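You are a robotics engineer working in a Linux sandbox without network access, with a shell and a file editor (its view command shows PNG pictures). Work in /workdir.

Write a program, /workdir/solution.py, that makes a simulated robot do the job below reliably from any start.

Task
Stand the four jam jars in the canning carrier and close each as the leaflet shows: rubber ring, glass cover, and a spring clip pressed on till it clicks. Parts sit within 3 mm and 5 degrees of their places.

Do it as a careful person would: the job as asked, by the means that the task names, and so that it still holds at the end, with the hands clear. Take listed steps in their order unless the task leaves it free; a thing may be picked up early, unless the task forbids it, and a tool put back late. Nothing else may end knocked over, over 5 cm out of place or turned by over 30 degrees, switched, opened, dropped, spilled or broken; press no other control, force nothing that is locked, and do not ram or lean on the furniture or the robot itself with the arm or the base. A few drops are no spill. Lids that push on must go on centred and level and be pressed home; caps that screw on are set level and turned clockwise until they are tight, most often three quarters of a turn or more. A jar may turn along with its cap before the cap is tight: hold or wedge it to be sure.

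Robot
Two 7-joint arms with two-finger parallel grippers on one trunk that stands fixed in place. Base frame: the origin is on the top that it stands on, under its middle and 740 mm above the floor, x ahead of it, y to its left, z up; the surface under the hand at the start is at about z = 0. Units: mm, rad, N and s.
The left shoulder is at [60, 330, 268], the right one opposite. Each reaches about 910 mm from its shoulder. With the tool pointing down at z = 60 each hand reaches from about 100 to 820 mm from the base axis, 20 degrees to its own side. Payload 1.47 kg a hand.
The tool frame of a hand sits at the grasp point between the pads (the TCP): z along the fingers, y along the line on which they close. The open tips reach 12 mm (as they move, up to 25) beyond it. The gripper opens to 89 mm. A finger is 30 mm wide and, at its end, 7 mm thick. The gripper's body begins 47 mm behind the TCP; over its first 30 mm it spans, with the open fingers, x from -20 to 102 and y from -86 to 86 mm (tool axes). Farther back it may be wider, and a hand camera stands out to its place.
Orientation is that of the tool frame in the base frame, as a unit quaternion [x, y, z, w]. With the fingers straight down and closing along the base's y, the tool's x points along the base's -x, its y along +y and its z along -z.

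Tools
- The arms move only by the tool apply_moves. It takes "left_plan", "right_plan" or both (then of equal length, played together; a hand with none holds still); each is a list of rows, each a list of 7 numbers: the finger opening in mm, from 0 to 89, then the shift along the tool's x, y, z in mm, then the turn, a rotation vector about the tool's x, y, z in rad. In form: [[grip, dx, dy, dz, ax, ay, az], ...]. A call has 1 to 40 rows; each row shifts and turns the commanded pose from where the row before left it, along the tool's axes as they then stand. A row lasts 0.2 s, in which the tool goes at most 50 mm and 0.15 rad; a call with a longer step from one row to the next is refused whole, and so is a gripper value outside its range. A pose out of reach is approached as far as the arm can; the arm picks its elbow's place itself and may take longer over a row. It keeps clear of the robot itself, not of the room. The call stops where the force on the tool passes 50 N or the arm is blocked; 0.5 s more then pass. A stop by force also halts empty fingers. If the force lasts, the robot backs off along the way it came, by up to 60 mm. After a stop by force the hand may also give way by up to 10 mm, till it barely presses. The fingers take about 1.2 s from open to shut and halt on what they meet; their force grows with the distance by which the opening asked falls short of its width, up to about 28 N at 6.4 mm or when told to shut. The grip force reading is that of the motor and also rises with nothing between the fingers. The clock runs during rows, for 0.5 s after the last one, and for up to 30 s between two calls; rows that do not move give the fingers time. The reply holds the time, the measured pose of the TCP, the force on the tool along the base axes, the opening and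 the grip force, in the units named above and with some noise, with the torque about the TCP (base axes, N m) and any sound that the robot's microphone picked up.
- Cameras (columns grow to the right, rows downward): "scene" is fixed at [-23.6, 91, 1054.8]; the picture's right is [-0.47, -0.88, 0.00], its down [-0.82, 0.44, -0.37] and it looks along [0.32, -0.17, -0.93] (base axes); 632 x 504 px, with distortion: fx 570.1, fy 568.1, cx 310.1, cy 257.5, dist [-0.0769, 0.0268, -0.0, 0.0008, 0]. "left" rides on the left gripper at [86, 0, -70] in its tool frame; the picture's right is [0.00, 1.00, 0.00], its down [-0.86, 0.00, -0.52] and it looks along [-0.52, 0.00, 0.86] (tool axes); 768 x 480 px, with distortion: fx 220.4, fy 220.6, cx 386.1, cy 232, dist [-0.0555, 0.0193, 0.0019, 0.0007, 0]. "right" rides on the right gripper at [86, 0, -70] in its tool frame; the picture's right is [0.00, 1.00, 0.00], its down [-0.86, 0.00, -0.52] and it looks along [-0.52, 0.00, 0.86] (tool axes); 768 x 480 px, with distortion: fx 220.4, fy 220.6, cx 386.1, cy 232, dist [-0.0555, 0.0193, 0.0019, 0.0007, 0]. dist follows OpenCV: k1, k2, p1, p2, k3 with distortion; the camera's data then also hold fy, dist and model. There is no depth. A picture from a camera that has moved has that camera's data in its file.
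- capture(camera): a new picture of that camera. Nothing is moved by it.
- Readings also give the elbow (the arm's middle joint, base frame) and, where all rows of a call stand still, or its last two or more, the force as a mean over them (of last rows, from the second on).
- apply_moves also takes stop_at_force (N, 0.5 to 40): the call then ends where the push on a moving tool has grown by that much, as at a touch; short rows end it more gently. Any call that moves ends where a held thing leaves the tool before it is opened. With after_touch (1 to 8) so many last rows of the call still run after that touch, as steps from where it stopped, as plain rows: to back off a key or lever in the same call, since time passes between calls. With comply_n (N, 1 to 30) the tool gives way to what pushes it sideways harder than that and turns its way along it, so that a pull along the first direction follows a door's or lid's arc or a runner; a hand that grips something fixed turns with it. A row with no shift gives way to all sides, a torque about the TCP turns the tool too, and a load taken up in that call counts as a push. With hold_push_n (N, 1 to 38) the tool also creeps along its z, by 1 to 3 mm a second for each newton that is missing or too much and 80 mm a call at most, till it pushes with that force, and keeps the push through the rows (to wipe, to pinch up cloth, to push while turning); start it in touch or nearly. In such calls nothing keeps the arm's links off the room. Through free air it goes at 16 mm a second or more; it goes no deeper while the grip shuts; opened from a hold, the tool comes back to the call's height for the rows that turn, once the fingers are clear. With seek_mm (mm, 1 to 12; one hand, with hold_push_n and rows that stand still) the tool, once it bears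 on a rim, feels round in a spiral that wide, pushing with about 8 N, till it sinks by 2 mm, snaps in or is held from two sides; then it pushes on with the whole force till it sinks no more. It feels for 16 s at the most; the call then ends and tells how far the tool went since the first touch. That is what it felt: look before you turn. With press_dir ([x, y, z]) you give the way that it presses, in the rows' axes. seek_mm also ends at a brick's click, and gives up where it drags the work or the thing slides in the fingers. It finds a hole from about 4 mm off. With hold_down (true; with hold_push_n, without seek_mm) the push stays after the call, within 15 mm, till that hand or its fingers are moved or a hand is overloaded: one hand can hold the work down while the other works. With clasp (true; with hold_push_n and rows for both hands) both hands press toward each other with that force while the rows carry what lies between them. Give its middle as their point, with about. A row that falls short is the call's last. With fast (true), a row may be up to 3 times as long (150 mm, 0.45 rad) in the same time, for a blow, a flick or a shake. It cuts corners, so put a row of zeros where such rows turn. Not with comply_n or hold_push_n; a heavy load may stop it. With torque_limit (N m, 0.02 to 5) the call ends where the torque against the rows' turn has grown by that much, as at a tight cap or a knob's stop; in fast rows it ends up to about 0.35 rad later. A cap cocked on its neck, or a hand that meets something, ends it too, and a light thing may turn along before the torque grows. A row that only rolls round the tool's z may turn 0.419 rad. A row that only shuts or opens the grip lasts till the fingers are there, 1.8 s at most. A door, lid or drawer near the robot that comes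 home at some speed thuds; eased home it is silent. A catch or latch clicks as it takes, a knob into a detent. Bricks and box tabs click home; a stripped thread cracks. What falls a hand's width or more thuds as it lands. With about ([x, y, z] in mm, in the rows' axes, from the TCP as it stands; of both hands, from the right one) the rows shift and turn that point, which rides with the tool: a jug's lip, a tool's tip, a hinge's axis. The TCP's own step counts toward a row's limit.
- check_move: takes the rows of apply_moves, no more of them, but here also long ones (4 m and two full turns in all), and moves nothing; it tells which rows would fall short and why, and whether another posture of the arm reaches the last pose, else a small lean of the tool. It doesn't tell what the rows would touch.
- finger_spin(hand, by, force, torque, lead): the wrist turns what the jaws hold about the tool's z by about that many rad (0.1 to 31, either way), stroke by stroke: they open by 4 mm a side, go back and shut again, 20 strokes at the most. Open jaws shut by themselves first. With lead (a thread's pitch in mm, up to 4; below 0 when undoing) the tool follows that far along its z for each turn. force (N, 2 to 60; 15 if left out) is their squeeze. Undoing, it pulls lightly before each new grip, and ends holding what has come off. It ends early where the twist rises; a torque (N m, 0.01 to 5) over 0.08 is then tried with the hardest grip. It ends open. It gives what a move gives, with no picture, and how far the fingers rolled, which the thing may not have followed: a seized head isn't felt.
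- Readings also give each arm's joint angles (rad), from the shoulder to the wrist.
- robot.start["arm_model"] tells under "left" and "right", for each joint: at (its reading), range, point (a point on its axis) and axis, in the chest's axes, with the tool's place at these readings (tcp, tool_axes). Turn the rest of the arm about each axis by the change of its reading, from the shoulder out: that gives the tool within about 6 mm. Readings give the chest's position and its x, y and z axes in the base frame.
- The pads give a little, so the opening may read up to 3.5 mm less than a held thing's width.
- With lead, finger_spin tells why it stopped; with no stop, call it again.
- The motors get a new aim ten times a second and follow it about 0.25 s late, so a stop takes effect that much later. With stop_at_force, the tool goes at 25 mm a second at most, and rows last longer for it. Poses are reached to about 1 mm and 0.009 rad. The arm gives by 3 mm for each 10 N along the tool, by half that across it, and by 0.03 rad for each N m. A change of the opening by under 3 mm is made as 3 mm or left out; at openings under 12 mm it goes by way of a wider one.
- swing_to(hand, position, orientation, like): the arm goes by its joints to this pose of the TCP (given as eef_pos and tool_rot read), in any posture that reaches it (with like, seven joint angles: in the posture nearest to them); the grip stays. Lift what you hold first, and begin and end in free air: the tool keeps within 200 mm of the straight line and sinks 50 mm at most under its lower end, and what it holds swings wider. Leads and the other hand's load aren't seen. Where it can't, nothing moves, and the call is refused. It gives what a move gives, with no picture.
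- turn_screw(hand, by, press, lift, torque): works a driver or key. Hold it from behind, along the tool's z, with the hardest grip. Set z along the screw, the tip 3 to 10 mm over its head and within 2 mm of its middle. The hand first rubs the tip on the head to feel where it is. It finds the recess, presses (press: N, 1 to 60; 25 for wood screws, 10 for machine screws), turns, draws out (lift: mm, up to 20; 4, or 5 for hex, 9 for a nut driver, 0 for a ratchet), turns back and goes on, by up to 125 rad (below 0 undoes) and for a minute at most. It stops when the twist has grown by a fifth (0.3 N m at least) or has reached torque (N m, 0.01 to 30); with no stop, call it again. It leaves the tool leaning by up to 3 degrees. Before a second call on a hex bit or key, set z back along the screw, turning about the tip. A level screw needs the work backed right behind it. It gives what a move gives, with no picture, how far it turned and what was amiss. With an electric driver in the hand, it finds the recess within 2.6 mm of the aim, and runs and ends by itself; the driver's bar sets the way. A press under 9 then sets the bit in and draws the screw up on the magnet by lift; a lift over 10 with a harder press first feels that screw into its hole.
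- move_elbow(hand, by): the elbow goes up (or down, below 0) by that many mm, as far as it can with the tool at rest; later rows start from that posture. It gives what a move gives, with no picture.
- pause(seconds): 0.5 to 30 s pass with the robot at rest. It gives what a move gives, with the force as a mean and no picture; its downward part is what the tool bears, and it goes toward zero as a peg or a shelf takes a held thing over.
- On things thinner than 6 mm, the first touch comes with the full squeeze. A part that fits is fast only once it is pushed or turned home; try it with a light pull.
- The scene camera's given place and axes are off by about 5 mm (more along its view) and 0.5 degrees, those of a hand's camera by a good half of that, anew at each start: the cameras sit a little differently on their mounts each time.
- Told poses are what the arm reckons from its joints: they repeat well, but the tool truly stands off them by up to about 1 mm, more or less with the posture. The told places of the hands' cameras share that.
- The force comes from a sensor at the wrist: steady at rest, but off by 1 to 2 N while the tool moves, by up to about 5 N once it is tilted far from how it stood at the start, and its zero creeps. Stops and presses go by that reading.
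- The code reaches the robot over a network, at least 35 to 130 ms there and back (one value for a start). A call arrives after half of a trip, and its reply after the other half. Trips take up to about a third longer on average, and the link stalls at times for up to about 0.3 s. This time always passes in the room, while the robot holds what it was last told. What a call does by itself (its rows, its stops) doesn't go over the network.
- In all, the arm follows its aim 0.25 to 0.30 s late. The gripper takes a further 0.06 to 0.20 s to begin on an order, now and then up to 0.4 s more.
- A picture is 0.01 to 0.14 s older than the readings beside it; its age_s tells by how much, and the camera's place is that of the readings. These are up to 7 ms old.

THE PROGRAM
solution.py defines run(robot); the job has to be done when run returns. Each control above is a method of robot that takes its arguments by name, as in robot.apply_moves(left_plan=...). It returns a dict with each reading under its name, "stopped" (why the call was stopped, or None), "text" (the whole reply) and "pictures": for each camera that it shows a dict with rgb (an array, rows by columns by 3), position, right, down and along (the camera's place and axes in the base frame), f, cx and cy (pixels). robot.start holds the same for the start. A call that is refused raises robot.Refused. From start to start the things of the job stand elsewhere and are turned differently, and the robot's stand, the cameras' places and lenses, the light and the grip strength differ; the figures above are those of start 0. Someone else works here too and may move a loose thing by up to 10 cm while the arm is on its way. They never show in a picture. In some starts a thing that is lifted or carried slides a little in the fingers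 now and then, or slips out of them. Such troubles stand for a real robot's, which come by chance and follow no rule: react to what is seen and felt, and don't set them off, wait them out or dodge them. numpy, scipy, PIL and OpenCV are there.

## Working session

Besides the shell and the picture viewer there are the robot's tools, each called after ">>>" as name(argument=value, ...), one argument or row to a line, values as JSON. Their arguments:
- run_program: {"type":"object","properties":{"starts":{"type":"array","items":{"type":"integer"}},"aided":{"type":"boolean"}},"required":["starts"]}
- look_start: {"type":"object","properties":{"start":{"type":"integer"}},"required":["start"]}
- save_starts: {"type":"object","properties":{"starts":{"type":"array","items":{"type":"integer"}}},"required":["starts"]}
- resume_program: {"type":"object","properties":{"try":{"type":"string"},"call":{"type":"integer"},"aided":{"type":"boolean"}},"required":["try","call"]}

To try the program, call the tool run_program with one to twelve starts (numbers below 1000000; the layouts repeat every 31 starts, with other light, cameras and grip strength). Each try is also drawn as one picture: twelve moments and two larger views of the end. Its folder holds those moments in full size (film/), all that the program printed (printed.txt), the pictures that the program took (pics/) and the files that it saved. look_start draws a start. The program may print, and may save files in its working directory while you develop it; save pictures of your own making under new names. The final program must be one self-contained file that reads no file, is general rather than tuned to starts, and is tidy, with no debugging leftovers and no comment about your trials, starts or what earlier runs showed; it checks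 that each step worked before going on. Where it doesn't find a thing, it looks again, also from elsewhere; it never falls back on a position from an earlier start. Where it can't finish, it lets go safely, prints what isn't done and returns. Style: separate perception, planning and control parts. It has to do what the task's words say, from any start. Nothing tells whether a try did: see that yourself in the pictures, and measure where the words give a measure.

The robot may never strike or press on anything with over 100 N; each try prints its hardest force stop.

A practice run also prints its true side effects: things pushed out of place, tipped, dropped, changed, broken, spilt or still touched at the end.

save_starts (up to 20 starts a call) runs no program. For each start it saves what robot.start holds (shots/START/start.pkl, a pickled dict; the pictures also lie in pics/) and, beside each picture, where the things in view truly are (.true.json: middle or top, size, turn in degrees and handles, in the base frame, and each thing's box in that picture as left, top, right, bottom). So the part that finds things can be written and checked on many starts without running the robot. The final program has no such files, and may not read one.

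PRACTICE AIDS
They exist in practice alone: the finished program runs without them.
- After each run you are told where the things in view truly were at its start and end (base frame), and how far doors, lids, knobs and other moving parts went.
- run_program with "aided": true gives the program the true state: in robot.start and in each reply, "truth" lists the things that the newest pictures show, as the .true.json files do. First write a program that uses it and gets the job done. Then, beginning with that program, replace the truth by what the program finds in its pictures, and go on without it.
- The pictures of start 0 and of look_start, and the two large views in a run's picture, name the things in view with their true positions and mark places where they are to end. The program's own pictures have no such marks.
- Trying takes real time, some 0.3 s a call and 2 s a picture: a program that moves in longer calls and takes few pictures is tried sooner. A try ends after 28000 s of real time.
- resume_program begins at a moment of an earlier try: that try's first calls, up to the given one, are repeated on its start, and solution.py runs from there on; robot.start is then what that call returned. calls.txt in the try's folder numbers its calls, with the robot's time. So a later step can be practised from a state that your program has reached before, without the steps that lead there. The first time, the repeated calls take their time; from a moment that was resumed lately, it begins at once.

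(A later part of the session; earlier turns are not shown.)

```bash
cd /workdir && cat src/e_planning.py
```

```text
# ======================================================================================
# Planning
# ======================================================================================

TRANSIT_MARGIN = 15


class World:
    """What is known to stand on the bench, and how far a ball is from it."""

    def __init__(self):
        self.room = None
        self.carrier = None
        self.rack = []
        self.loose = []
        self.stacks = [[] for _ in POCKETS]
        self.on_bench = []  # spots that are known to lie on the bench
        self.tab_turn = 90

    def missing(self, kind):
        """How many places in the carrier still lack a part of this kind."""
        return sum(len(stack) <= STEPS.index(kind) for stack in self.stacks)

    def unseen(self, kind):
        """How many parts of this kind are neither in the carrier nor known to lie on the bench."""
        return self.missing(kind) - sum(part.kind.name == kind.name for part in self.loose)

    def remoteness(self, spots):
        """How far spots lie outside the part of the bench on which things have been seen."""
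        sides = ConvexHull(self.on_bench).equations
        return np.maximum(0, (spots @ sides[:, :2].T + sides[:, 2]).max(-1))

    def after(self, step):
        """The world as it will be when the steps up to this one are done, without the loose parts."""
        later = copy.copy(self)
        later.loose, later.stacks = [], [[] for _ in POCKETS]
        for kind, stack in itertools.product(STEPS[:STEPS.index(step) + 1], later.stacks):
            stack.append(later.seat(stack, kind))
        return later

    def seat(self, stack, kind):
        """The place of a part: clips run from handle to handle, and all tabs point to one side of that."""
        pocket = self.carrier.pose @ shift(*POCKETS[[own is stack for own in self.stacks].index(True)])
        spot = (stack[-1].pose if stack else pocket)[:2, 3]
        return Thing(kind, shift(*spot, kind.seat) @ spin(heading(pocket) + self.tab_turn), stack=stack)

    def open_places(self, kind):
        return [self.seat(stack, kind) for stack in self.stacks if len(stack) == STEPS.index(kind)]

    def work_for(self, kind):
        """The parts of this kind that are to be moved next, and the places that they may go to."""
        parts = [part for part in self.loose if part.kind.name == kind.name]
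        for part in parts:
            if part.stack is not None:
                return [part], [self.seat(part.stack, kind)]
        seats = self.open_places(kind)
        # A ring whose tab points at the next jar goes on before that jar's own ring is in the fingers' way.
        inward = [seat for seat in seats if apart(seat.pose @ shift(-42), self.carrier.pose) < 60]
        return parts, inward if kind is RING and inward else seats

    def load(self):
        """Balls that wrap what stands in the carrier."""
        return np.vstack([np.zeros((0, 4))] + [placed_balls(part.pose, part.kind.bulk) for part in sum(self.stacks, [])])

    def move_carrier(self, pose):
        for part in sum(self.stacks, []):
            part.pose = pose @ inv(self.carrier.pose) @ part.pose
        self.carrier.pose = pose

    def things(self):
        return [self.carrier] * (self.carrier is not None) + self.rack + self.loose + sum(self.stacks, [])

    def posts(self, without=()):
        posts = [np.zeros((0, 4))]
        for thing in self.things():
            if thing not in without:
                own = np.array(thing.kind.posts, float)
                placed = carry(thing.pose, own[:, [0, 1, 3]])
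                posts.append(np.c_[placed[:, :2], own[:, 2], placed[:, 2]])
        return np.vstack(posts)

    def gaps(self, balls, without=()):
        """For each set of balls, its least distance from the things and the room."""
        gaps = np.full(balls.shape[:2], np.inf) if self.room is None else self.room.gaps(balls) - 5
        low = balls[..., 2] - balls[..., 3] < 150
        posts, near = self.posts(without), balls[low]
        if len(posts) and len(near):
            beside = np.hypot(near[:, :1] - posts[:, 0], near[:, 1:2] - posts[:, 1]) - posts[:, 2]
            above = near[:, 2:3] - posts[:, 3]
            distance = np.where((beside > 0) & (above > 0), np.hypot(beside, above), np.maximum(beside, above))
            gaps[low] = np.minimum(gaps[low], distance.min(1) - near[:, 3])
        return gaps.min(1)


def loaded_hand(opening, kind=None, hold=None):
    """The balls of a hand together with those of the part that it holds."""
    if kind is None:
        return hand_balls(opening)
    return np.vstack([hand_balls(opening), placed_balls(inv(hold), kind.bulk)])


@dataclass
class Visit:
    """The hand stops over a thing or a place and goes straight down to it."""
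    target: Thing
    pose: np.ndarray  # the part's pose, turned as the hand needs it
    hover: np.ndarray
    posture: np.ndarray
    cost: float


@dataclass
class Move:
    hand: str
    grip: Grip
    pick: Visit
    place: Visit
    cost: float


def cheapest(options):
    return min((option for option in options if option is not None), key=lambda option: option.cost, default=None)


def shortest_path(nodes, is_free):
    """The numbers of the nodes on the shortest way from the first to the second, or None."""
    queue, done = [(0.0, 0.0, [0])], set()
    while queue:
        _, length, path = heapq.heappop(queue)
        if path[-1] in done or (len(path) > 1 and not is_free(*path[-2:])):
            continue
        if path[-1] == 1:
            return path
        done.add(path[-1])
        lengths = length + 0.3 + np.linalg.norm(nodes - nodes[path[-1]], axis=1)
        for node in set(range(len(nodes))) - done:
            heapq.heappush(queue, (lengths[node] + np.linalg.norm(nodes[node] - nodes[1]), lengths[node], path + [node]))
    return None


class Planner:
    """Chooses hands, grips and ways. One arm works at a time while the other is parked."""

    def __init__(self, start, world):
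        self.world = world
        self.chains = {hand: Chain(start, hand) for hand in HANDS}
        self.shunned = []
        self.working = None
        self.parking, self.resting = {}, {}
        for hand, chain in self.chains.items():
            pose = shift(chain.shoulder[0] + 290, chain.shoulder[1], 520) @ DOWNWARD
            self.parking[hand] = pose, chain.solve(pose[None])[0][0]
            self.rest(hand, np.array(start[f"{hand}_joint angles"]))
            world.on_bench.append(chain.shoulder[:2])
        world.room = Fence(np.vstack(list(self.resting.values())))

    def rest(self, hand, posture):
        """Notes how an arm stands while the other one works."""
        chain = self.chains[hand]
        tool, points, axes = chain.forward(posture[None])
        self.resting[hand] = np.vstack([chain.link_balls(points, axes)[0], chain.column_balls(),
                                        placed_balls(tool[0], hand_balls(80))])

    def robot_balls(self, hand, posture, tool, opening):
        """The balls of the whole robot while this hand works."""
        chain = self.chains[hand]
        return np.vstack([chain.link_balls(*chain.forward(posture[None])[1:])[0], chain.column_balls(),
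                          placed_balls(tool, hand_balls(opening)), self.resting[other(hand)], POLE])

    def leeway(self, hand, postures):
        """For each posture, how much nearer to its own column the arm would let itself come."""
        chain = self.chains[hand]
        tool, points, axes = chain.forward(postures)
        return np.minimum(ball_gaps(placed_balls(tool, hand_balls(55)), chain.column_balls()) - 8,
                          ball_gaps(chain.link_balls(points, axes)[:, 7:], chain.column_balls()) - 17)

    def gaps(self, hand, postures, balls, without=(), on_bench=False):
        """For each posture, the least distance of arm and hand from anything else."""
        chain = self.chains[hand]
        tool, points, axes = chain.forward(postures)
        own, links = placed_balls(tool, balls), chain.link_balls(points, axes)
        body = np.concatenate([own, links], 1)
        over_bench = own[..., 2] - own[..., 3] + np.where(on_bench & (balls[:, 3] < 10), TRANSIT_MARGIN, 0)
        return np.min([self.world.gaps(body, without), over_bench.min(1), self.leeway(hand, postures),
                       ball_gaps(body, np.vstack([POLE, self.resting[other(hand)]])) - 5,
                       ball_gaps(own, chain.column_balls()), ball_gaps(own, links[:, :4])], 0)

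    def shun(self, hand, pose):
        """Makes a pose that has not worked out, and those near it, a poor choice."""
        self.shunned.append((hand, pose))

    def effort(self, hand, poses, postures, gaps):
        effort = (np.abs(postures) @ [0, 0, 1.5, 0, 0.5, 0, 0.3] + 4 * np.maximum(0, 1 - postures[:, 3])
                  + 3 * np.maximum(0, np.abs(postures[:, 6]) - 2.6) + np.maximum(0, 25 - gaps) / 8
                  + np.maximum(0, 32 - self.leeway(hand, postures)) / 3)
        for pose in (pose for shunning, pose in self.shunned if shunning == hand):
            unlike = np.abs(poses - pose)
            effort += 20 * np.maximum(0, 0.6 - unlike[:, :3, :3].max((1, 2))) * (unlike[:, :3, 3].max(1) < 25)
        return effort

    def viewpoint(self, hand, poses, opening):
        """One of the poses that the hand can go to, the earlier the better, and its posture; or None."""
        postures, good = self.chains[hand].solve(poses)
        gaps = self.gaps(hand, postures, hand_balls(opening))
        effort = np.where(good & (gaps > TRANSIT_MARGIN), self.effort(hand, poses, postures, gaps), np.inf)
        best = (effort + np.arange(len(poses))).argmin()
        return (poses[best], postures[best]) if np.isfinite(effort[best]) else None

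    def vantages(self, hand, spot, height, turn):
        """Poses for a look at a spot from near by; the turn counts from the way that the arm points."""
        shoulder = self.chains[hand].shoulder[:2]
        distance, bearing = np.linalg.norm(spot - shoulder), np.degrees(np.arctan2(*(spot - shoulder)[::-1]))
        return np.array([shift(*shoulder, height) @ spin(bearing) @ shift(out) @ spin(turn + more) @ shift(-45) @ DOWNWARD
                         for more in (0, -0.3 * turn) for out in
                         np.clip(distance, 330, 640) - np.sign(distance - 400) * np.array([0, 50, 100, 150])])

    def hand_for(self, spot):
        """The hand that can best have a look at a spot."""
        return min(HANDS, key=lambda hand: abs(np.linalg.norm(spot - self.chains[hand].shoulder[:2]) - 430)
                   + 100 * (hand != self.working))

    def is_free(self, part):
        """Whether a loose part could really stand where one seems to be."""
        ball = np.array([[[*part.middle, part.pose[2, 3] + 8, 1]]])
        body = np.vstack([POLE] + [chain.column_balls() for chain in self.chains.values()])
        reach = min(np.linalg.norm(part.middle - chain.shoulder[:2]) for chain in self.chains.values())
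        return reach < 860 and self.world.gaps(ball)[0] > 3 and ball_gaps(ball, body)[0] > 20

    def visits(self, hand, targets, grip, hold):
        """For each target, the best way for this hand to get there with this grip, or None."""
        visits = [None] * len(targets)
        for index, target in enumerate(targets):
            kind, chain = target.kind, self.chains[hand]
            poses = np.array([target.pose @ spin(turn) for turn in kind.turns])
            contacts = poses @ hold
            hovers = shift(z=kind.hover) @ contacts
            wrists = contacts[:, :3, 3] - WRIST_BEHIND * contacts[:, :3, 2]
            near = ((np.linalg.norm(wrists - chain.shoulder, axis=1) < 730)
                    & (carry(contacts, grip.corners)[..., 2].min(1) > -0.5))
            if not near.any():
                continue
            low, good = chain.solve(contacts)
            good &= near
            if not good.any():
                continue
            poses, hovers, low = poses[good], hovers[good], low[good]
            high, good = chain.solve(hovers, low)
            without = [target] + [part for part in self.world.things() if part.stack is not None
                                  and apart(part.pose, target.pose) < 20]
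            fingers = np.vstack([hand_balls(grip.opening), hand_balls(grip.width)])
            low_gaps = np.minimum(self.gaps(hand, low, fingers, without, on_bench=True),
                                  self.gaps(hand, (low + high) / 2, fingers, without, on_bench=True))
            high_gaps = self.gaps(hand, high, loaded_hand(grip.opening, kind, hold), without)
            good &= (low_gaps > -1) & (high_gaps > 3) & (np.abs(high - low).max(1) < 1.2)
            effort = np.where(good, self.effort(hand, hovers, high, np.minimum(low_gaps, high_gaps)) + np.maximum(0, 4 - low_gaps), np.inf)
            best = effort.argmin()
            if np.isfinite(effort[best]):
                visits[index] = Visit(target, poses[best], hovers[best], high[best], effort[best] + target.cost)
        return visits

    def moves(self, things, places, righting=False):
        """For each thing, the best move that takes it to one of the places, or None."""
        best = [None] * len(things)
        if not things or not places:
            return best
        for grip in (RIGHTING_GRIPS if righting else GRIPS)[things[0].kind]:
            for hand in HANDS if grip.final or places[0].stack is None else ():
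                wanted = [index for index, move in enumerate(best) if move is None or move.cost > grip.cost + 2]
                picks = self.visits(hand, [things[index] for index in wanted], grip, grip.hold)
                if not any(picks):
                    continue
                place = cheapest(self.visits(hand, places, grip, grip.let_go @ grip.hold))
                for index, pick in zip(wanted, picks):
                    if pick and place:
                        cost = grip.cost + pick.cost + place.cost + (hand != self.working)
                        best[index] = cheapest([best[index], Move(hand, grip, pick, place, cost)])
        return best

    def free_spots(self, count=12):
        """Bare places on the bench, spread over the part that the arms reach best."""
        spots = np.array([(x, y) for x in range(160, 680, 15) for y in range(-660, 661, 15)], float)
        balls = np.c_[spots, np.zeros((len(spots), 2))][:, None]
        room = np.minimum(self.world.gaps(balls), 100 - 3 * self.world.remoteness(spots))
        reach = [np.abs(np.hypot(*(spots - chain.shoulder[:2]).T) - 450) for chain in self.chains.values()]
        merit = np.where(room > 55, room - 0.25 * np.min(reach, 0) - 0.05 * np.max(reach, 0), -np.inf)
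        chosen = []
        while len(chosen) < count and np.isfinite(merit.max()):
            chosen.append(spots[merit.argmax()])
            merit[np.hypot(*(spots - chosen[-1]).T) < 90] = -np.inf
        return chosen

    def bench_places(self, kind):
        turns = (0,) if kind.turns == ANY_TURN else range(0, 360 // len(kind.turns), 30)
        return [Thing(kind, shift(*spot) @ spin(turn)) for spot in self.free_spots() for turn in turns]

    def stopovers(self, kind, places, righting=False):
        """Places on the bench from which a part could be taken on to one of the given places."""
        stops = self.bench_places(kind)
        onward = self.moves(stops, places, righting)
        return [replace(stop, cost=move.cost) for stop, move in zip(stops, onward) if move]

    def way_back(self, move):
        """Where to put down the part of a move that cannot be finished: where it was, unless that was in the carrier."""
        part = move.pick.target
        places = [] if part.stack is None else self.bench_places(part.kind)
        return cheapest(self.visits(move.hand, places, move.grip, move.grip.hold)) or replace(move.pick, pose=part.pose)

    def next_move(self, things, places):
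        """The next move that brings one of the things to one of the places, or nearer to it."""
        def those(kind):
            return [thing for thing in things if thing.kind is kind]

        kind, righting = places[0].kind, False
        move = cheapest(self.moves(those(kind), places))
        while things and not move:
            places = self.stopovers(kind, places, righting)
            move = (cheapest(self.moves(those(kind), places))
                    or cheapest(self.moves(those(RIGHTED_FROM.get(kind)), places, righting=True)))
            things = [thing for thing in things if thing.kind is not kind]
            kind, righting = RIGHTED_FROM.get(kind), True
        return move

    def early_move(self):
        """A move that takes a part out into the open before the filled carrier stands in the hands' way; or None."""
        for step, part in itertools.product(STEPS[1:], self.world.loose):
            if part.kind.name == step.name:
                later = copy.copy(self)
                later.world = self.world.after(step)
                if not any(later.visits(hand, [part], grip, grip.hold)[0] for grip in GRIPS[part.kind] for hand in HANDS):
                    move = cheapest(self.moves([part], self.bench_places(part.kind)))
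                    if move:
                        return move
        return None

    def choose_tab_turn(self):
        """Either side of the carrier will do for the tabs; takes the one that the hands reach best."""
        def effort(turn):
            self.world.tab_turn = turn
            seats = [self.world.seat(stack, RING) for stack in self.world.stacks]
            moves = [cheapest(self.moves(rings, [seat])) for seat in seats]
            visits = [cheapest(self.visits(hand, [seat], grip, grip.hold)[0] for hand in HANDS for grip in GRIPS[RING]
                               if grip.final)
                      for seat in seats]
            return sum(move.cost if move else 25 + visit.cost if visit else 200 for move, visit in zip(moves, visits))

        rings = [thing for thing in self.world.loose if thing.kind is RING]
        self.world.tab_turn = min((90, 270), key=effort)

    def vias(self, hand, start, goal, upright):
        """Two lots of postures that a way may lead through: over its ends, and scattered along it."""
        chain = self.chains[hand]
        ends = chain.forward(np.array([start, goal]))[0]
        outward = ends[:, :2, 3] - chain.shoulder[:2]
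        inward = outward * (380 / np.linalg.norm(outward, axis=1, keepdims=True) - 1)
        over = [(shift(*(share * way), rise) @ pose, posture) for pose, posture, way in zip(ends, (start, goal), inward)
                for share in (0, 0.5, 1) for rise in (0, 35, 80, 150, 250) if share or rise]
        yield chain.solve(*map(np.array, zip(*over)))
        seeds, dice = np.linspace(start, goal, 60), np.random.default_rng(0)
        poses = chain.forward(seeds)[0]
        poses[:, :2, 3] += dice.normal(0, 70, (len(seeds), 2))
        poses[:, 2, 3] = ends[:, 2, 3].min() + dice.uniform(0, 220, len(seeds))
        if upright is not None:
            poses[:, :3, :3] = Rotation.from_rotvec(np.cross(poses[:, :3, :3] @ upright, (0, 0, 1))).as_matrix() @ poses[:, :3, :3]
        yield chain.solve(poses, seeds)

    def route(self, hand, start, goal, opening, kind=None, hold=None):
        """Postures from the start to the goal between which the arm can swing freely, or None. A jar stays upright."""
        chain, balls, nodes = self.chains[hand], loaded_hand(opening, kind, hold), np.array([start, goal])
        upright = hold[2, :3] if kind is JAR else None
        ends, end_gaps = chain.forward(nodes)[0], self.gaps(hand, nodes, balls)

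        @functools.cache
        def is_free(first, second):
            a, b = nodes[first], nodes[second]
            postures = np.linspace(a, b, int(np.max(np.abs(b - a) / [.04, .04, .05, .05, .06, .06, .15])) + 3)
            tool = chain.forward(postures)[0]
            from_ends = np.linalg.norm(tool[:, None, :3, 3] - ends[:, :3, 3], axis=2)
            needed = np.minimum(TRANSIT_MARGIN, (end_gaps - 1 + 0.1 * from_ends).min(1))
            return ((upright is None or (tool[:, 2, :3] @ upright > 0.93).all())
                    and all((self.gaps(hand, postures[part], balls) >= needed[part]).all()
                            for part in (slice(2, None, 6), slice(None))))

        for postures, good in self.vias(hand, start, goal, upright):
            nodes = np.vstack([nodes, postures[good & (self.gaps(hand, postures, balls) > TRANSIT_MARGIN)]])
            path = shortest_path(nodes * [1, 1, 1, 1, 0.5, 0.5, 0.3], is_free)
            if path:
                return nodes[path]
        return None

    def can_carry(self, move):
        """Whether there is a way from the one end of a move to the other; if not, both are shunned."""
        pick, place, grip = move.pick, move.place, move.grip
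        if self.route(move.hand, pick.posture, place.posture, grip.width, pick.target.kind, grip.hold) is not None:
            return True
        self.shun(move.hand, pick.hover)
        self.shun(move.hand, place.hover)
        return False
```

```bash
cd /workdir && cat src/c_parts.py src/d5_things.py src/d2_detect.py
```

```text
# ======================================================================================
# The parts: sizes, and the ways to hold them
# ======================================================================================

@dataclass(eq=False)
class Kind:
    name: str
    posts: list  # upright cylinders (x, y, radius, top) that fill the part
    turns: tuple  # spins that leave it looking the same
    bulk: np.ndarray = None  # balls (x, y, z, radius) that wrap it while it is carried
    seat: float = 0  # height of its frame when it is in its place
    rim: float = 0  # how far over its place it would catch on what it goes into or on to
    home: float = 0  # how far over its place it may come to rest if it has not caught there
    hover: float = 0  # how far over it, or over its place, the hand stops to look

    @property
    def top(self):
        return max(post[3] for post in self.posts)


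@dataclass(eq=False)
class Thing:
    kind: Kind
    pose: np.ndarray
    cost: float = 0.0  # for a place that a part may be put: the effort left from there
    stack: list = None  # for a part or a place in the carrier: the parts that sit well in that pocket
    examined: bool = False  # whether it has been looked at from several sides where it now is

    @property
    def middle(self):
        return carry(self.pose, [(-18 * (self.kind is LYING_CLIP), 0, 0)])[0, :2]


@dataclass(eq=False)
class Grip:
    hold: np.ndarray  # the tool in the part's frame
    width: float
    opening: float
    cost: float
    final: bool = True  # whether the part can be put in its place with it
    beyond: float = 4  # how far past its expected height the part may be lowered to find the bench
    let_go: np.ndarray = field(default_factory=shift)  # the held part as it is let go, in the frame that it then takes

    @property
    def corners(self):
        """The outer corners of the fingertips in the tool's frame."""
        return [(x, y, tip_reach(self.width)) for x in (-FINGER_HALF_WIDTH, FINGER_HALF_WIDTH)
                for y in (-self.opening / 2 - 5, self.opening / 2 + 5)]

    @property
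    def floor(self):
        """The height of the fingers' lowest corner in the part's frame."""
        return carry(self.hold, self.corners)[:, 2].min()


POCKETS = [(x, y) for x in (42.7, -42.7) for y in (42.7, -42.7)]  # the carrier's handles lie on its x axis
POCKET_RADIUS, POCKET_RIM = 31, 25
RACK_TOP = 15
ANY_TURN = tuple(range(0, 360, 15))
CLIP_HALF = [(30.5, 0), (27.8, 3.5), (29.2, 6), (29.2, 26.3), (11, 26.3), (8.5, 35.5), (0, 36.5)]
CLIP_PROFILE = np.array([(0, y, z) for y, z in CLIP_HALF] + [(0, -y, z) for y, z in CLIP_HALF[-2::-1]])
CLIP_LAID = shift(z=7) @ pitch(-90)  # the clip's frame in that of a lying clip, whose hump points to -x
CLIP_UPTURNED = shift(z=37) @ pitch(180)  # and in that of a clip that rests on its hump

CARRIER = Kind("carrier", [(0, 0, 98, 5)] + [(x, y, POCKET_RADIUS + 1.5, POCKET_RIM) for x, y in POCKETS]
               + [(x, y, 7, 65) for x in (-99, 99) for y in range(-20, 21, 8)], (0, 180))
RACK = Kind("rack", [(x, y, 4, RACK_TOP) for x in (-11, 11) for y in range(-42, 43, 7)]
            + [(x, y, 16, 5) for x in (-30, 0, 30) for y in (-30, 0, 30)], (0,))  # as much as lies under one ring
JAR = Kind("jar", [(0, 0, 27, 68), (0, 0, 20.5, 75)], ANY_TURN, seat=5, rim=20, home=5, hover=105,
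           bulk=np.vstack([balls_at(circle(18, 6, 8), 9), balls_at([(0, 0, 25), (0, 0, 42), (0, 0, 58)], 27)]))
RING = Kind("ring", [(0, 0, 27.3, 3), (-31, 0, 5, 3)], (0,), seat=73, rim=7, home=3, hover=55,
            bulk=balls_at(circle(24.3, 1.5, 30), 3.5))  # its tab points to -x
COVER = Kind("cover", [(0, 0, 27.5, 12)], ANY_TURN, seat=76, rim=4, home=1.5, hover=60,
             bulk=np.vstack([balls_at(circle(21, 6, 12), 8), [(0, 0, 10, 15)]]))
UPTURNED_COVER = replace(COVER, seat=0)
CLIP = Kind("clip", [(0, y, 8, 37 if abs(y) < 10 else 28) for y in (-23, -14, -4, 4, 14, 23)], (0, 180),
            seat=63, rim=25, home=12, hover=75, bulk=balls_at(along(CLIP_PROFILE, 9)[0], 7))  # on its legs, at +y and -y
LYING_CLIP = Kind("clip", [(x, y, 5, 14) for x, y, _ in carry(CLIP_LAID, along(CLIP_PROFILE, 9)[0])], (0,),
                  hover=65, bulk=placed_balls(CLIP_LAID, CLIP.bulk))
UPTURNED_CLIP = Kind("clip", [(0, y, 8, 37 if abs(y) > 20 else 11) for y in (-24, -12, 0, 12, 24)], (0, 180),
                     hover=70, bulk=placed_balls(CLIP_UPTURNED, CLIP.bulk))
STEPS = (JAR, RING, COVER, CLIP)
RIGHTED_FROM = {COVER: UPTURNED_COVER, CLIP: LYING_CLIP, LYING_CLIP: UPTURNED_CLIP}


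def make_grip(point, tilt, width, opening, depth=None, floor=None, across=0.0, yaw=0.0, cost=0.0, **more):
    """Pads on both sides of a point, either a given depth past it or down to a given height.

    With a tilt above zero the hand leans away from its camera.
    """
    if depth is None:
        angle = np.radians(tilt)
        depth = (point[2] - floor - FINGER_HALF_WIDTH * abs(np.sin(angle)) - across * np.sin(angle)) / np.cos(angle)
    hold = shift(*point) @ spin(yaw) @ DOWNWARD @ pitch(tilt) @ shift(-across, 0, depth - tip_reach(width))
    return Grip(hold, width, opening, cost, **more)


def low_grip(point, tilt, width, opening, floor, **more):
    """A grip on a flat part, which a leaning finger meets with its lower corner."""
    return make_grip(point, tilt, width, opening, floor=floor, across=np.clip(-tilt / 3, -9, 9), **more)


def flipping_grip():
    """Turned on to its edge and a little farther, and let go there, an upturned cover falls over the right way up."""
    tipped = pitch(110) @ shift(z=-6)
    rim = carry(tipped, circle(27.5, 12))
    foot = rim[rim[:, 2].argmin()]
    return low_grip((0, 0, 10), 65, 55, 72, 2.5, beyond=0, let_go=shift(-27.5, 0, 3) @ shift(*-foot) @ tipped)


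def wall_grip(angle):
    """A leaning grip on the wall of a ring, to fetch one that lies too far out to be taken by its tab."""
    wall = carry(spin(angle), [(0, 24.3, 1.5)])[0]
    return make_grip(wall, 30, 6, 22, floor=0, across=-12, yaw=angle, cost=8, final=False, beyond=2)


TILTS = (0, 15, -15, 30, -30, 45)
GRIPS = {
    JAR: [make_grip((0, 0, 66), tilt, 54, 78, depth=24, cost=abs(tilt) / 8 + 3 * (tilt < 0))
          for tilt in (0, 15, 30, -15, 45)],
    RING: [make_grip((-29.2, 0, 3), tilt, 10, 20, floor=floor, across=FINGER_HALF_WIDTH, cost=cost, beyond=0)
           for tilt, floor, cost in ((-8, -3.5, 0), (0, -3, 1), (-20, -3.5, 3), (10, -7.5, 4), (-32, -3.5, 6),
                                     (-8, 0, 7), (-20, 0, 9))]
    + [wall_grip(angle) for angle in range(135, 406, 45)],
    COVER: [low_grip((0, 0, 10), tilt, 55, 72, 2.5, cost=abs(tilt) / 6) for tilt in TILTS],
    CLIP: [make_grip((0, 0, 32), 0, 21.6, 32, floor=28.3, beyond=-1)],
    LYING_CLIP: sorted([low_grip((-15, 0, 10), tilt, 61, 76, 2, yaw=yaw, cost=abs(tilt) / 10)
                        for tilt in TILTS for yaw in (0, 180)]
                       + [low_grip((-31.7, 0, 10), tilt, 10.5, 26, 2, yaw=yaw, cost=2 + abs(tilt) / 10)
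                          for tilt in TILTS for yaw in (90, 270)]
                       + [low_grip((-9, y, 10), tilt, 3, 22, 2, yaw=yaw, cost=8 + abs(tilt) / 10)
                          for y in (-29.2, 29.2) for tilt in (0, 20) for yaw in (0, 180)], key=lambda grip: grip.cost),
}
GRIPS[UPTURNED_COVER] = GRIPS[COVER]
GRIPS[UPTURNED_CLIP] = [low_grip((0, 0, 30), tilt, 61, 76, 18, cost=abs(tilt) / 10) for tilt in TILTS]
RIGHTING_GRIPS = {
    # Taken by its legs with the hand leaning over its hump, a lying clip can be turned on to its feet.
    LYING_CLIP: [make_grip((-21, 0, 1.5), tilt, 61, 76, depth=0, across=-FINGER_HALF_WIDTH, cost=cost, let_go=inv(CLIP_LAID))
                 for tilt, cost in ((55, 0), (62, 1))],
    # Tipped well over and let go, an upturned clip falls on its side.
    UPTURNED_CLIP: [low_grip((0, 0, 30), tilt, 61, 76, 20, yaw=180, cost=abs(tilt) / 10, beyond=0,
                             let_go=shift(-36, 0, 1) @ pitch(50) @ shift(-7)) for tilt in (0, -15, -30, 15)],
    UPTURNED_COVER: [flipping_grip()],
}


# ---- putting the two together: things, found and measured

BENCH = (-110, -920), (920, 920)  # the corners of what the arms can reach
LEAST_FIT = {CARRIER: 0.08, JAR: 0.27, RING: 0.3, COVER: 0.16, UPTURNED_COVER: 0.16,
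             CLIP: 0.15, LYING_CLIP: 0.11, UPTURNED_CLIP: 0.15}
# What tells a part in its place from what lies under it: spots on it, a colour, a percentile and its least value.
SIGNS = {
    JAR: (np.vstack([circle(6, 70, 8), circle(13, 70, 16)]), (1, -2, 1), 75, 0.33),
    RING: (circle(24.3, 2, 24), ORANGE, 50, 0.3),
    COVER: (np.vstack([circle(6, 12, 8), circle(13, 12, 16)]), GREEN, 75, 0.18),
    CLIP: (np.array([(x, y, 27.3 if abs(y) > 9 else 37) for x in (-3, 0, 3) for y in (-18, -15, -3, 0, 3, 15, 18)]),
           (1, -2, 1), 25, 0.03),
}


def outline_at(kind, pose):
    return (SEATED_OUTLINES if pose[2, 3] > kind.seat - 1 > 0 else OUTLINES)[kind]


def measure(views, kind, guess, reach=12, turn=20):
    """The pose of a part that stands near the guess, or None."""
    pose, score = fit(views, outline_at(kind, guess), guess, (reach, reach, 0, 0, 0, turn * (kind.turns != ANY_TURN)))
    return pose if score > LEAST_FIT[kind] else None


def fit_astray(views, kind, guess):
    """The pose and fit of a part that may also lie on something or lean; only a clearly better fit is a sign of that."""
    outline, turn = outline_at(kind, guess), 20 * (kind.turns != ANY_TURN)
    best, best_score = fit(views, outline, guess, (15, 15, 0, 0, 0, turn))
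    raised, _ = fit(views, outline, shift(z=3) @ best, (10, 10, 14, 0, 0, turn / 2))
    for tip in (0, 18):
        pose, score = fit(views, outline, raised, (3, 3, 3, tip, tip, turn / 4))
        if score > 1.15 * best_score and pose[2, 3] > -1.5:
            best, best_score = pose, score
    return best, best_score


def identify(views, part):
    """The kind and the pose of what lies about where a part was seen, whichever way up it is; or None."""
    guesses = [(part.kind, part.pose)]
    if part.stack is None:
        chart = Chart(views, part.middle - 70, part.middle + 70)
        guesses += [(kind, turn_to_tab(views, pose) if kind is RING else pose) for kind, base, mark in MARKS
                    if kind.name == part.kind.name for pose, _ in chart.find(mark, 1, base)]
    kind, pose, score = max(((kind, *fit_astray(views, kind, guess)) for kind, guess in guesses), key=lambda fit: fit[2])
    return (kind, pose) if score > LEAST_FIT[kind] else None


def nearest_views(views, pose, count=3):
    seeing = [view for view in views if view.sees(pose[None, :3, 3] + (0, 0, 10))[0]]
    return sorted(seeing, key=lambda view: np.linalg.norm(view.pose[:3, 3] - pose[:3, 3]))[:count]


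def turn_to_tab(views, pose):
    """The pose of a ring, spun so that its tab points to -x."""
    turns = np.arange(0, 360, 3)
    tab = np.array([(x, y, 2) for x in (-30, -32, -34) for y in (-3, 0, 3)], float)
    spots = carry(np.array([pose @ spin(turn) for turn in turns]), tab)
    redness = sum((lookup(view.log, view.project(spots)) @ np.float32(RING_MARK.colour)).mean(1) for view in views)
    return pose @ spin(turns[np.argmax(redness)])


def find_parts(chart, name, is_plausible, remoteness):
    """Yields what looks like loose parts of one name, the likeliest first, and whether each is beyond doubt."""
    found = [(contrast / mark.least, Thing(kind, pose), mark) for kind, base, mark in MARKS if kind.name == name
             for pose, contrast in chart.find(mark, 20, base)]
    doubtful = []
    for contrast, part, mark in sorted(found, key=lambda item: -item[0]):
        views = nearest_views(chart.views, part.pose)
        if views and is_plausible(part):
            guess = turn_to_tab(views, part.pose) if part.kind is RING else part.pose
            turn = 20 * (part.kind.turns != ANY_TURN)
            part.pose, score = fit(views, OUTLINES[part.kind], guess, (12, 12, 0, 0, 0, turn))
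            if score > mark.sure:
                yield part, True
            else:
                doubtful.append((contrast * min(1.5, score / LEAST_FIT[part.kind]) / (400 + remoteness(part)), part))
    yield from ((part, False) for _, part in sorted(doubtful, key=lambda item: -item[0]) if is_plausible(part))


def find_in_place(views, place):
    """The pose of a part that is at a place in the carrier or near it, or None."""
    guess = turn_to_tab(views, place.pose) if place.kind is RING else place.pose
    pose = measure(views, place.kind, guess)
    if pose is None:
        return None
    spots, colour, percentile, least = SIGNS[place.kind]
    spots = carry(pose, spots)
    colours = [lookup(view.log, view.project(spots))[view.sees(spots)] - view.camera.bench_colour for view in views]
    return pose if np.percentile(np.vstack(colours + [np.zeros(3)]) @ colour, percentile) > least else None


def is_upturned(view, cover):
    """Whether a cover on the bench shows its recess, whose far wall looks browner than its rim and its floor."""
    x, y, _ = carry(inv(cover), view.pose[None, :3, 3])[0]
    facing = cover @ spin(np.degrees(np.arctan2(y, x)))

    def blueness(radius, z):
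        return lookup(view.log, view.project(carry(facing, circle(radius, z)[28:45]))) @ np.float32([-1, 0, 1])

    wall = np.min([blueness(21.3, z) for z in (9, 10, 11)], 0)
    return np.median(np.minimum(blueness(22.5, 12), blueness(12, 8)) - wall) > 0.055


def spot_carrier(views):
    """Where the carrier roughly stands, or None."""
    found = Chart(views, *BENCH).find(CARRIER_MARK, 1)
    return found[0][0] if found else None


def locate_carrier(views, guess):
    """The pose of the carrier within a finger's width of the guess, however it is turned, or None."""
    options = [fit(views, OUTLINES[CARRIER], holes @ spin(turn), (2, 2, 0, 0, 0, 2))
               for holes in (search_carrier(view, guess, 22, range(-30, 30)) for view in views) for turn in (0, 60, -60)]
    pose, score = max(options, key=lambda option: option[1], default=(None, 0))
    return pose if score > LEAST_FIT[CARRIER] else None


def measure_in_hand(view, kind, guess):
    """The pose of a held part, or None. Only a clearly better fit is taken as a sign that it slid or tipped."""
    closing = np.abs(view.tool[:3, 1] @ guess[:3, :3]) > 0.7
    best, best_score = fit([view], OUTLINES[kind], guess, (2, 2, 2, 0, 0, 0))
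    for slide, tip in ((10, 0), (7, 15)):
        pose, score = fit([view], OUTLINES[kind], guess, np.r_[np.where(closing, 2, slide), tip * closing])
        if score > 1.2 * best_score:
            best, best_score = pose, score
    return best if best_score > LEAST_FIT[kind] else None


# ---- finding things: many views are laid over each other on a plane at the thing's height

@dataclass
class Mark:
    """How a kind of thing stands out: its colour at spots on it exceeds that at spots around it."""
    height: float
    colour: tuple  # weights of red, green and blue
    sides: list  # for each side of the thing, the spots on it and those around it
    turns: tuple
    least: float
    sure: float = np.inf  # how well the thing's outline must fit from afar to leave no doubt


def round_mark(height, colour, on, around, least, sure=np.inf):
    def quarter(radii, number):
        return np.vstack([circle(radius, 0, 48)[12 * number:12 * number + 12, :2] for radius in radii])
    return Mark(height, colour, [(quarter(on, side), quarter(around, side)) for side in range(4)], (0,), least, sure)


def lying_clip_mark():
    sides = []
    for corners in ([(-3, 29), (-26, 29)], [(-26, 29), (-26, 11), (-35, 8), (-36, 0)]):
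        points, directions = along(corners)
        aside = 11 * directions[:, ::-1] * [1, -1]
        sides += [(points * [1, side], np.vstack([points - aside, points + aside]) * [1, side]) for side in (1, -1)]
    return Mark(7, (-1, 0, 0.3), sides, tuple(range(0, 360, 10)), 0.05, 0.07)


def standing_clip_mark(height):
    sides = []
    for low, high in ((-27, -14), (14, 27)):
        points, _ = along([(0, low), (0, high)])
        sides.append((np.vstack([points + (x, 0) for x in (-3, 0, 3)]), np.vstack([points + (x, 0) for x in (-17, 17)])))
    return Mark(height, (-1, 0, 1), sides, tuple(range(0, 180, 10)), 0.15)


# Kind, the height at which it stands, and its mark.
CARRIER_MARK = round_mark(5, (-1, 0, 1), (70, 80, 90), (108, 115), 0.15)
RING_MARK = round_mark(2, (1, -1, 0), (23, 25), (12, 36), 0.15, 0.16)
MARKS = [
    (JAR, 0, round_mark(70, (0.15, -1, 0.7), (5, 10, 14), (30, 35), 0.15, 0.2)),
    (RING, RACK_TOP, RING_MARK),
    (RING, 0, RING_MARK),
    (COVER, 0, round_mark(9, (-1, 1, 0), (12, 18, 22), (33, 37), 0.13, 0.12)),
    (LYING_CLIP, 0, lying_clip_mark()),
    (CLIP, 0, standing_clip_mark(28)),
    (UPTURNED_CLIP, 0, standing_clip_mark(10)),
]


class Chart:
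    """A grid over a part of the bench."""
    STEP = 2.5

    def __init__(self, views, low, high):
        self.views, self.low = views, np.array(low, float)
        self.grid = np.stack(np.meshgrid(*(np.arange(a, b, self.STEP) for a, b in zip(low, high)), indexing="ij"), -1)

    def layer(self, height):
        """The colours on a plane, as they differ from the bench's; nearer views count for more."""
        points = np.dstack([self.grid, np.full(self.grid.shape[:2], height)]).astype(np.float32)
        total, weights = np.zeros(points.shape, np.float32), np.zeros(points.shape[:2], np.float32)
        for view in self.views:
            seen = view.sees(points)
            weight = (400 / np.linalg.norm(points[seen] - view.pose[:3, 3], axis=1)) ** 4
            total[seen] += weight[:, None] * (lookup(view.log, view.project(points[seen])) - view.camera.bench_colour)
            weights[seen] += weight
        nearest_seen = ndimage.distance_transform_edt(weights == 0, return_distances=False, return_indices=True)
        return (total / np.maximum(weights, 1e-9)[..., None])[tuple(nearest_seen)]

    def kernel(self, on, around, turn):
        half = int(np.linalg.norm(around, axis=1).max() / self.STEP) + 2
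        kernel = np.zeros((2 * half + 1, 2 * half + 1), np.float32)
        for spots, sign in ((on, 1), (around, -1)):
            cells = np.round(spots @ spin(turn)[:2, :2].T / self.STEP).astype(int) + half
            np.add.at(kernel, tuple(cells.T), sign / len(spots))
        return kernel

    def find(self, mark, count, base=0):
        """The poses at which all sides of the mark stand out best, each with its contrast."""
        image = blur(self.layer(base + mark.height) @ np.float32(mark.colour), 0.6)
        scores = np.array([np.min([cv2.filter2D(image, -1, self.kernel(on, around, turn)) for on, around in mark.sides], 0)
                           for turn in mark.turns])
        best, found = np.pad(scores.max(0)[12:-12, 12:-12], 12), []
        while len(found) < count and best.max() > mark.least:
            cell = np.unravel_index(best.argmax(), best.shape)
            found.append((shift(*self.grid[cell], base) @ spin(mark.turns[scores[(slice(None), *cell)].argmax()]), best[cell]))
            best[np.linalg.norm(self.grid - self.grid[cell], axis=2) < 45] = 0
        return found


def learn_bench_colour(views):
    """Notes the colour that the bench has in each camera that took the views."""
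    points = np.array([(x, y, 0) for x in range(150, 500, 10) for y in range(-350, 351, 10)], float)
    for camera in {view.camera for view in views}:
        camera.bench_colour = np.median(np.vstack([lookup(view.log, view.project(points[view.sees(points)]))
                                                   for view in views if view.camera is camera]), 0)
```

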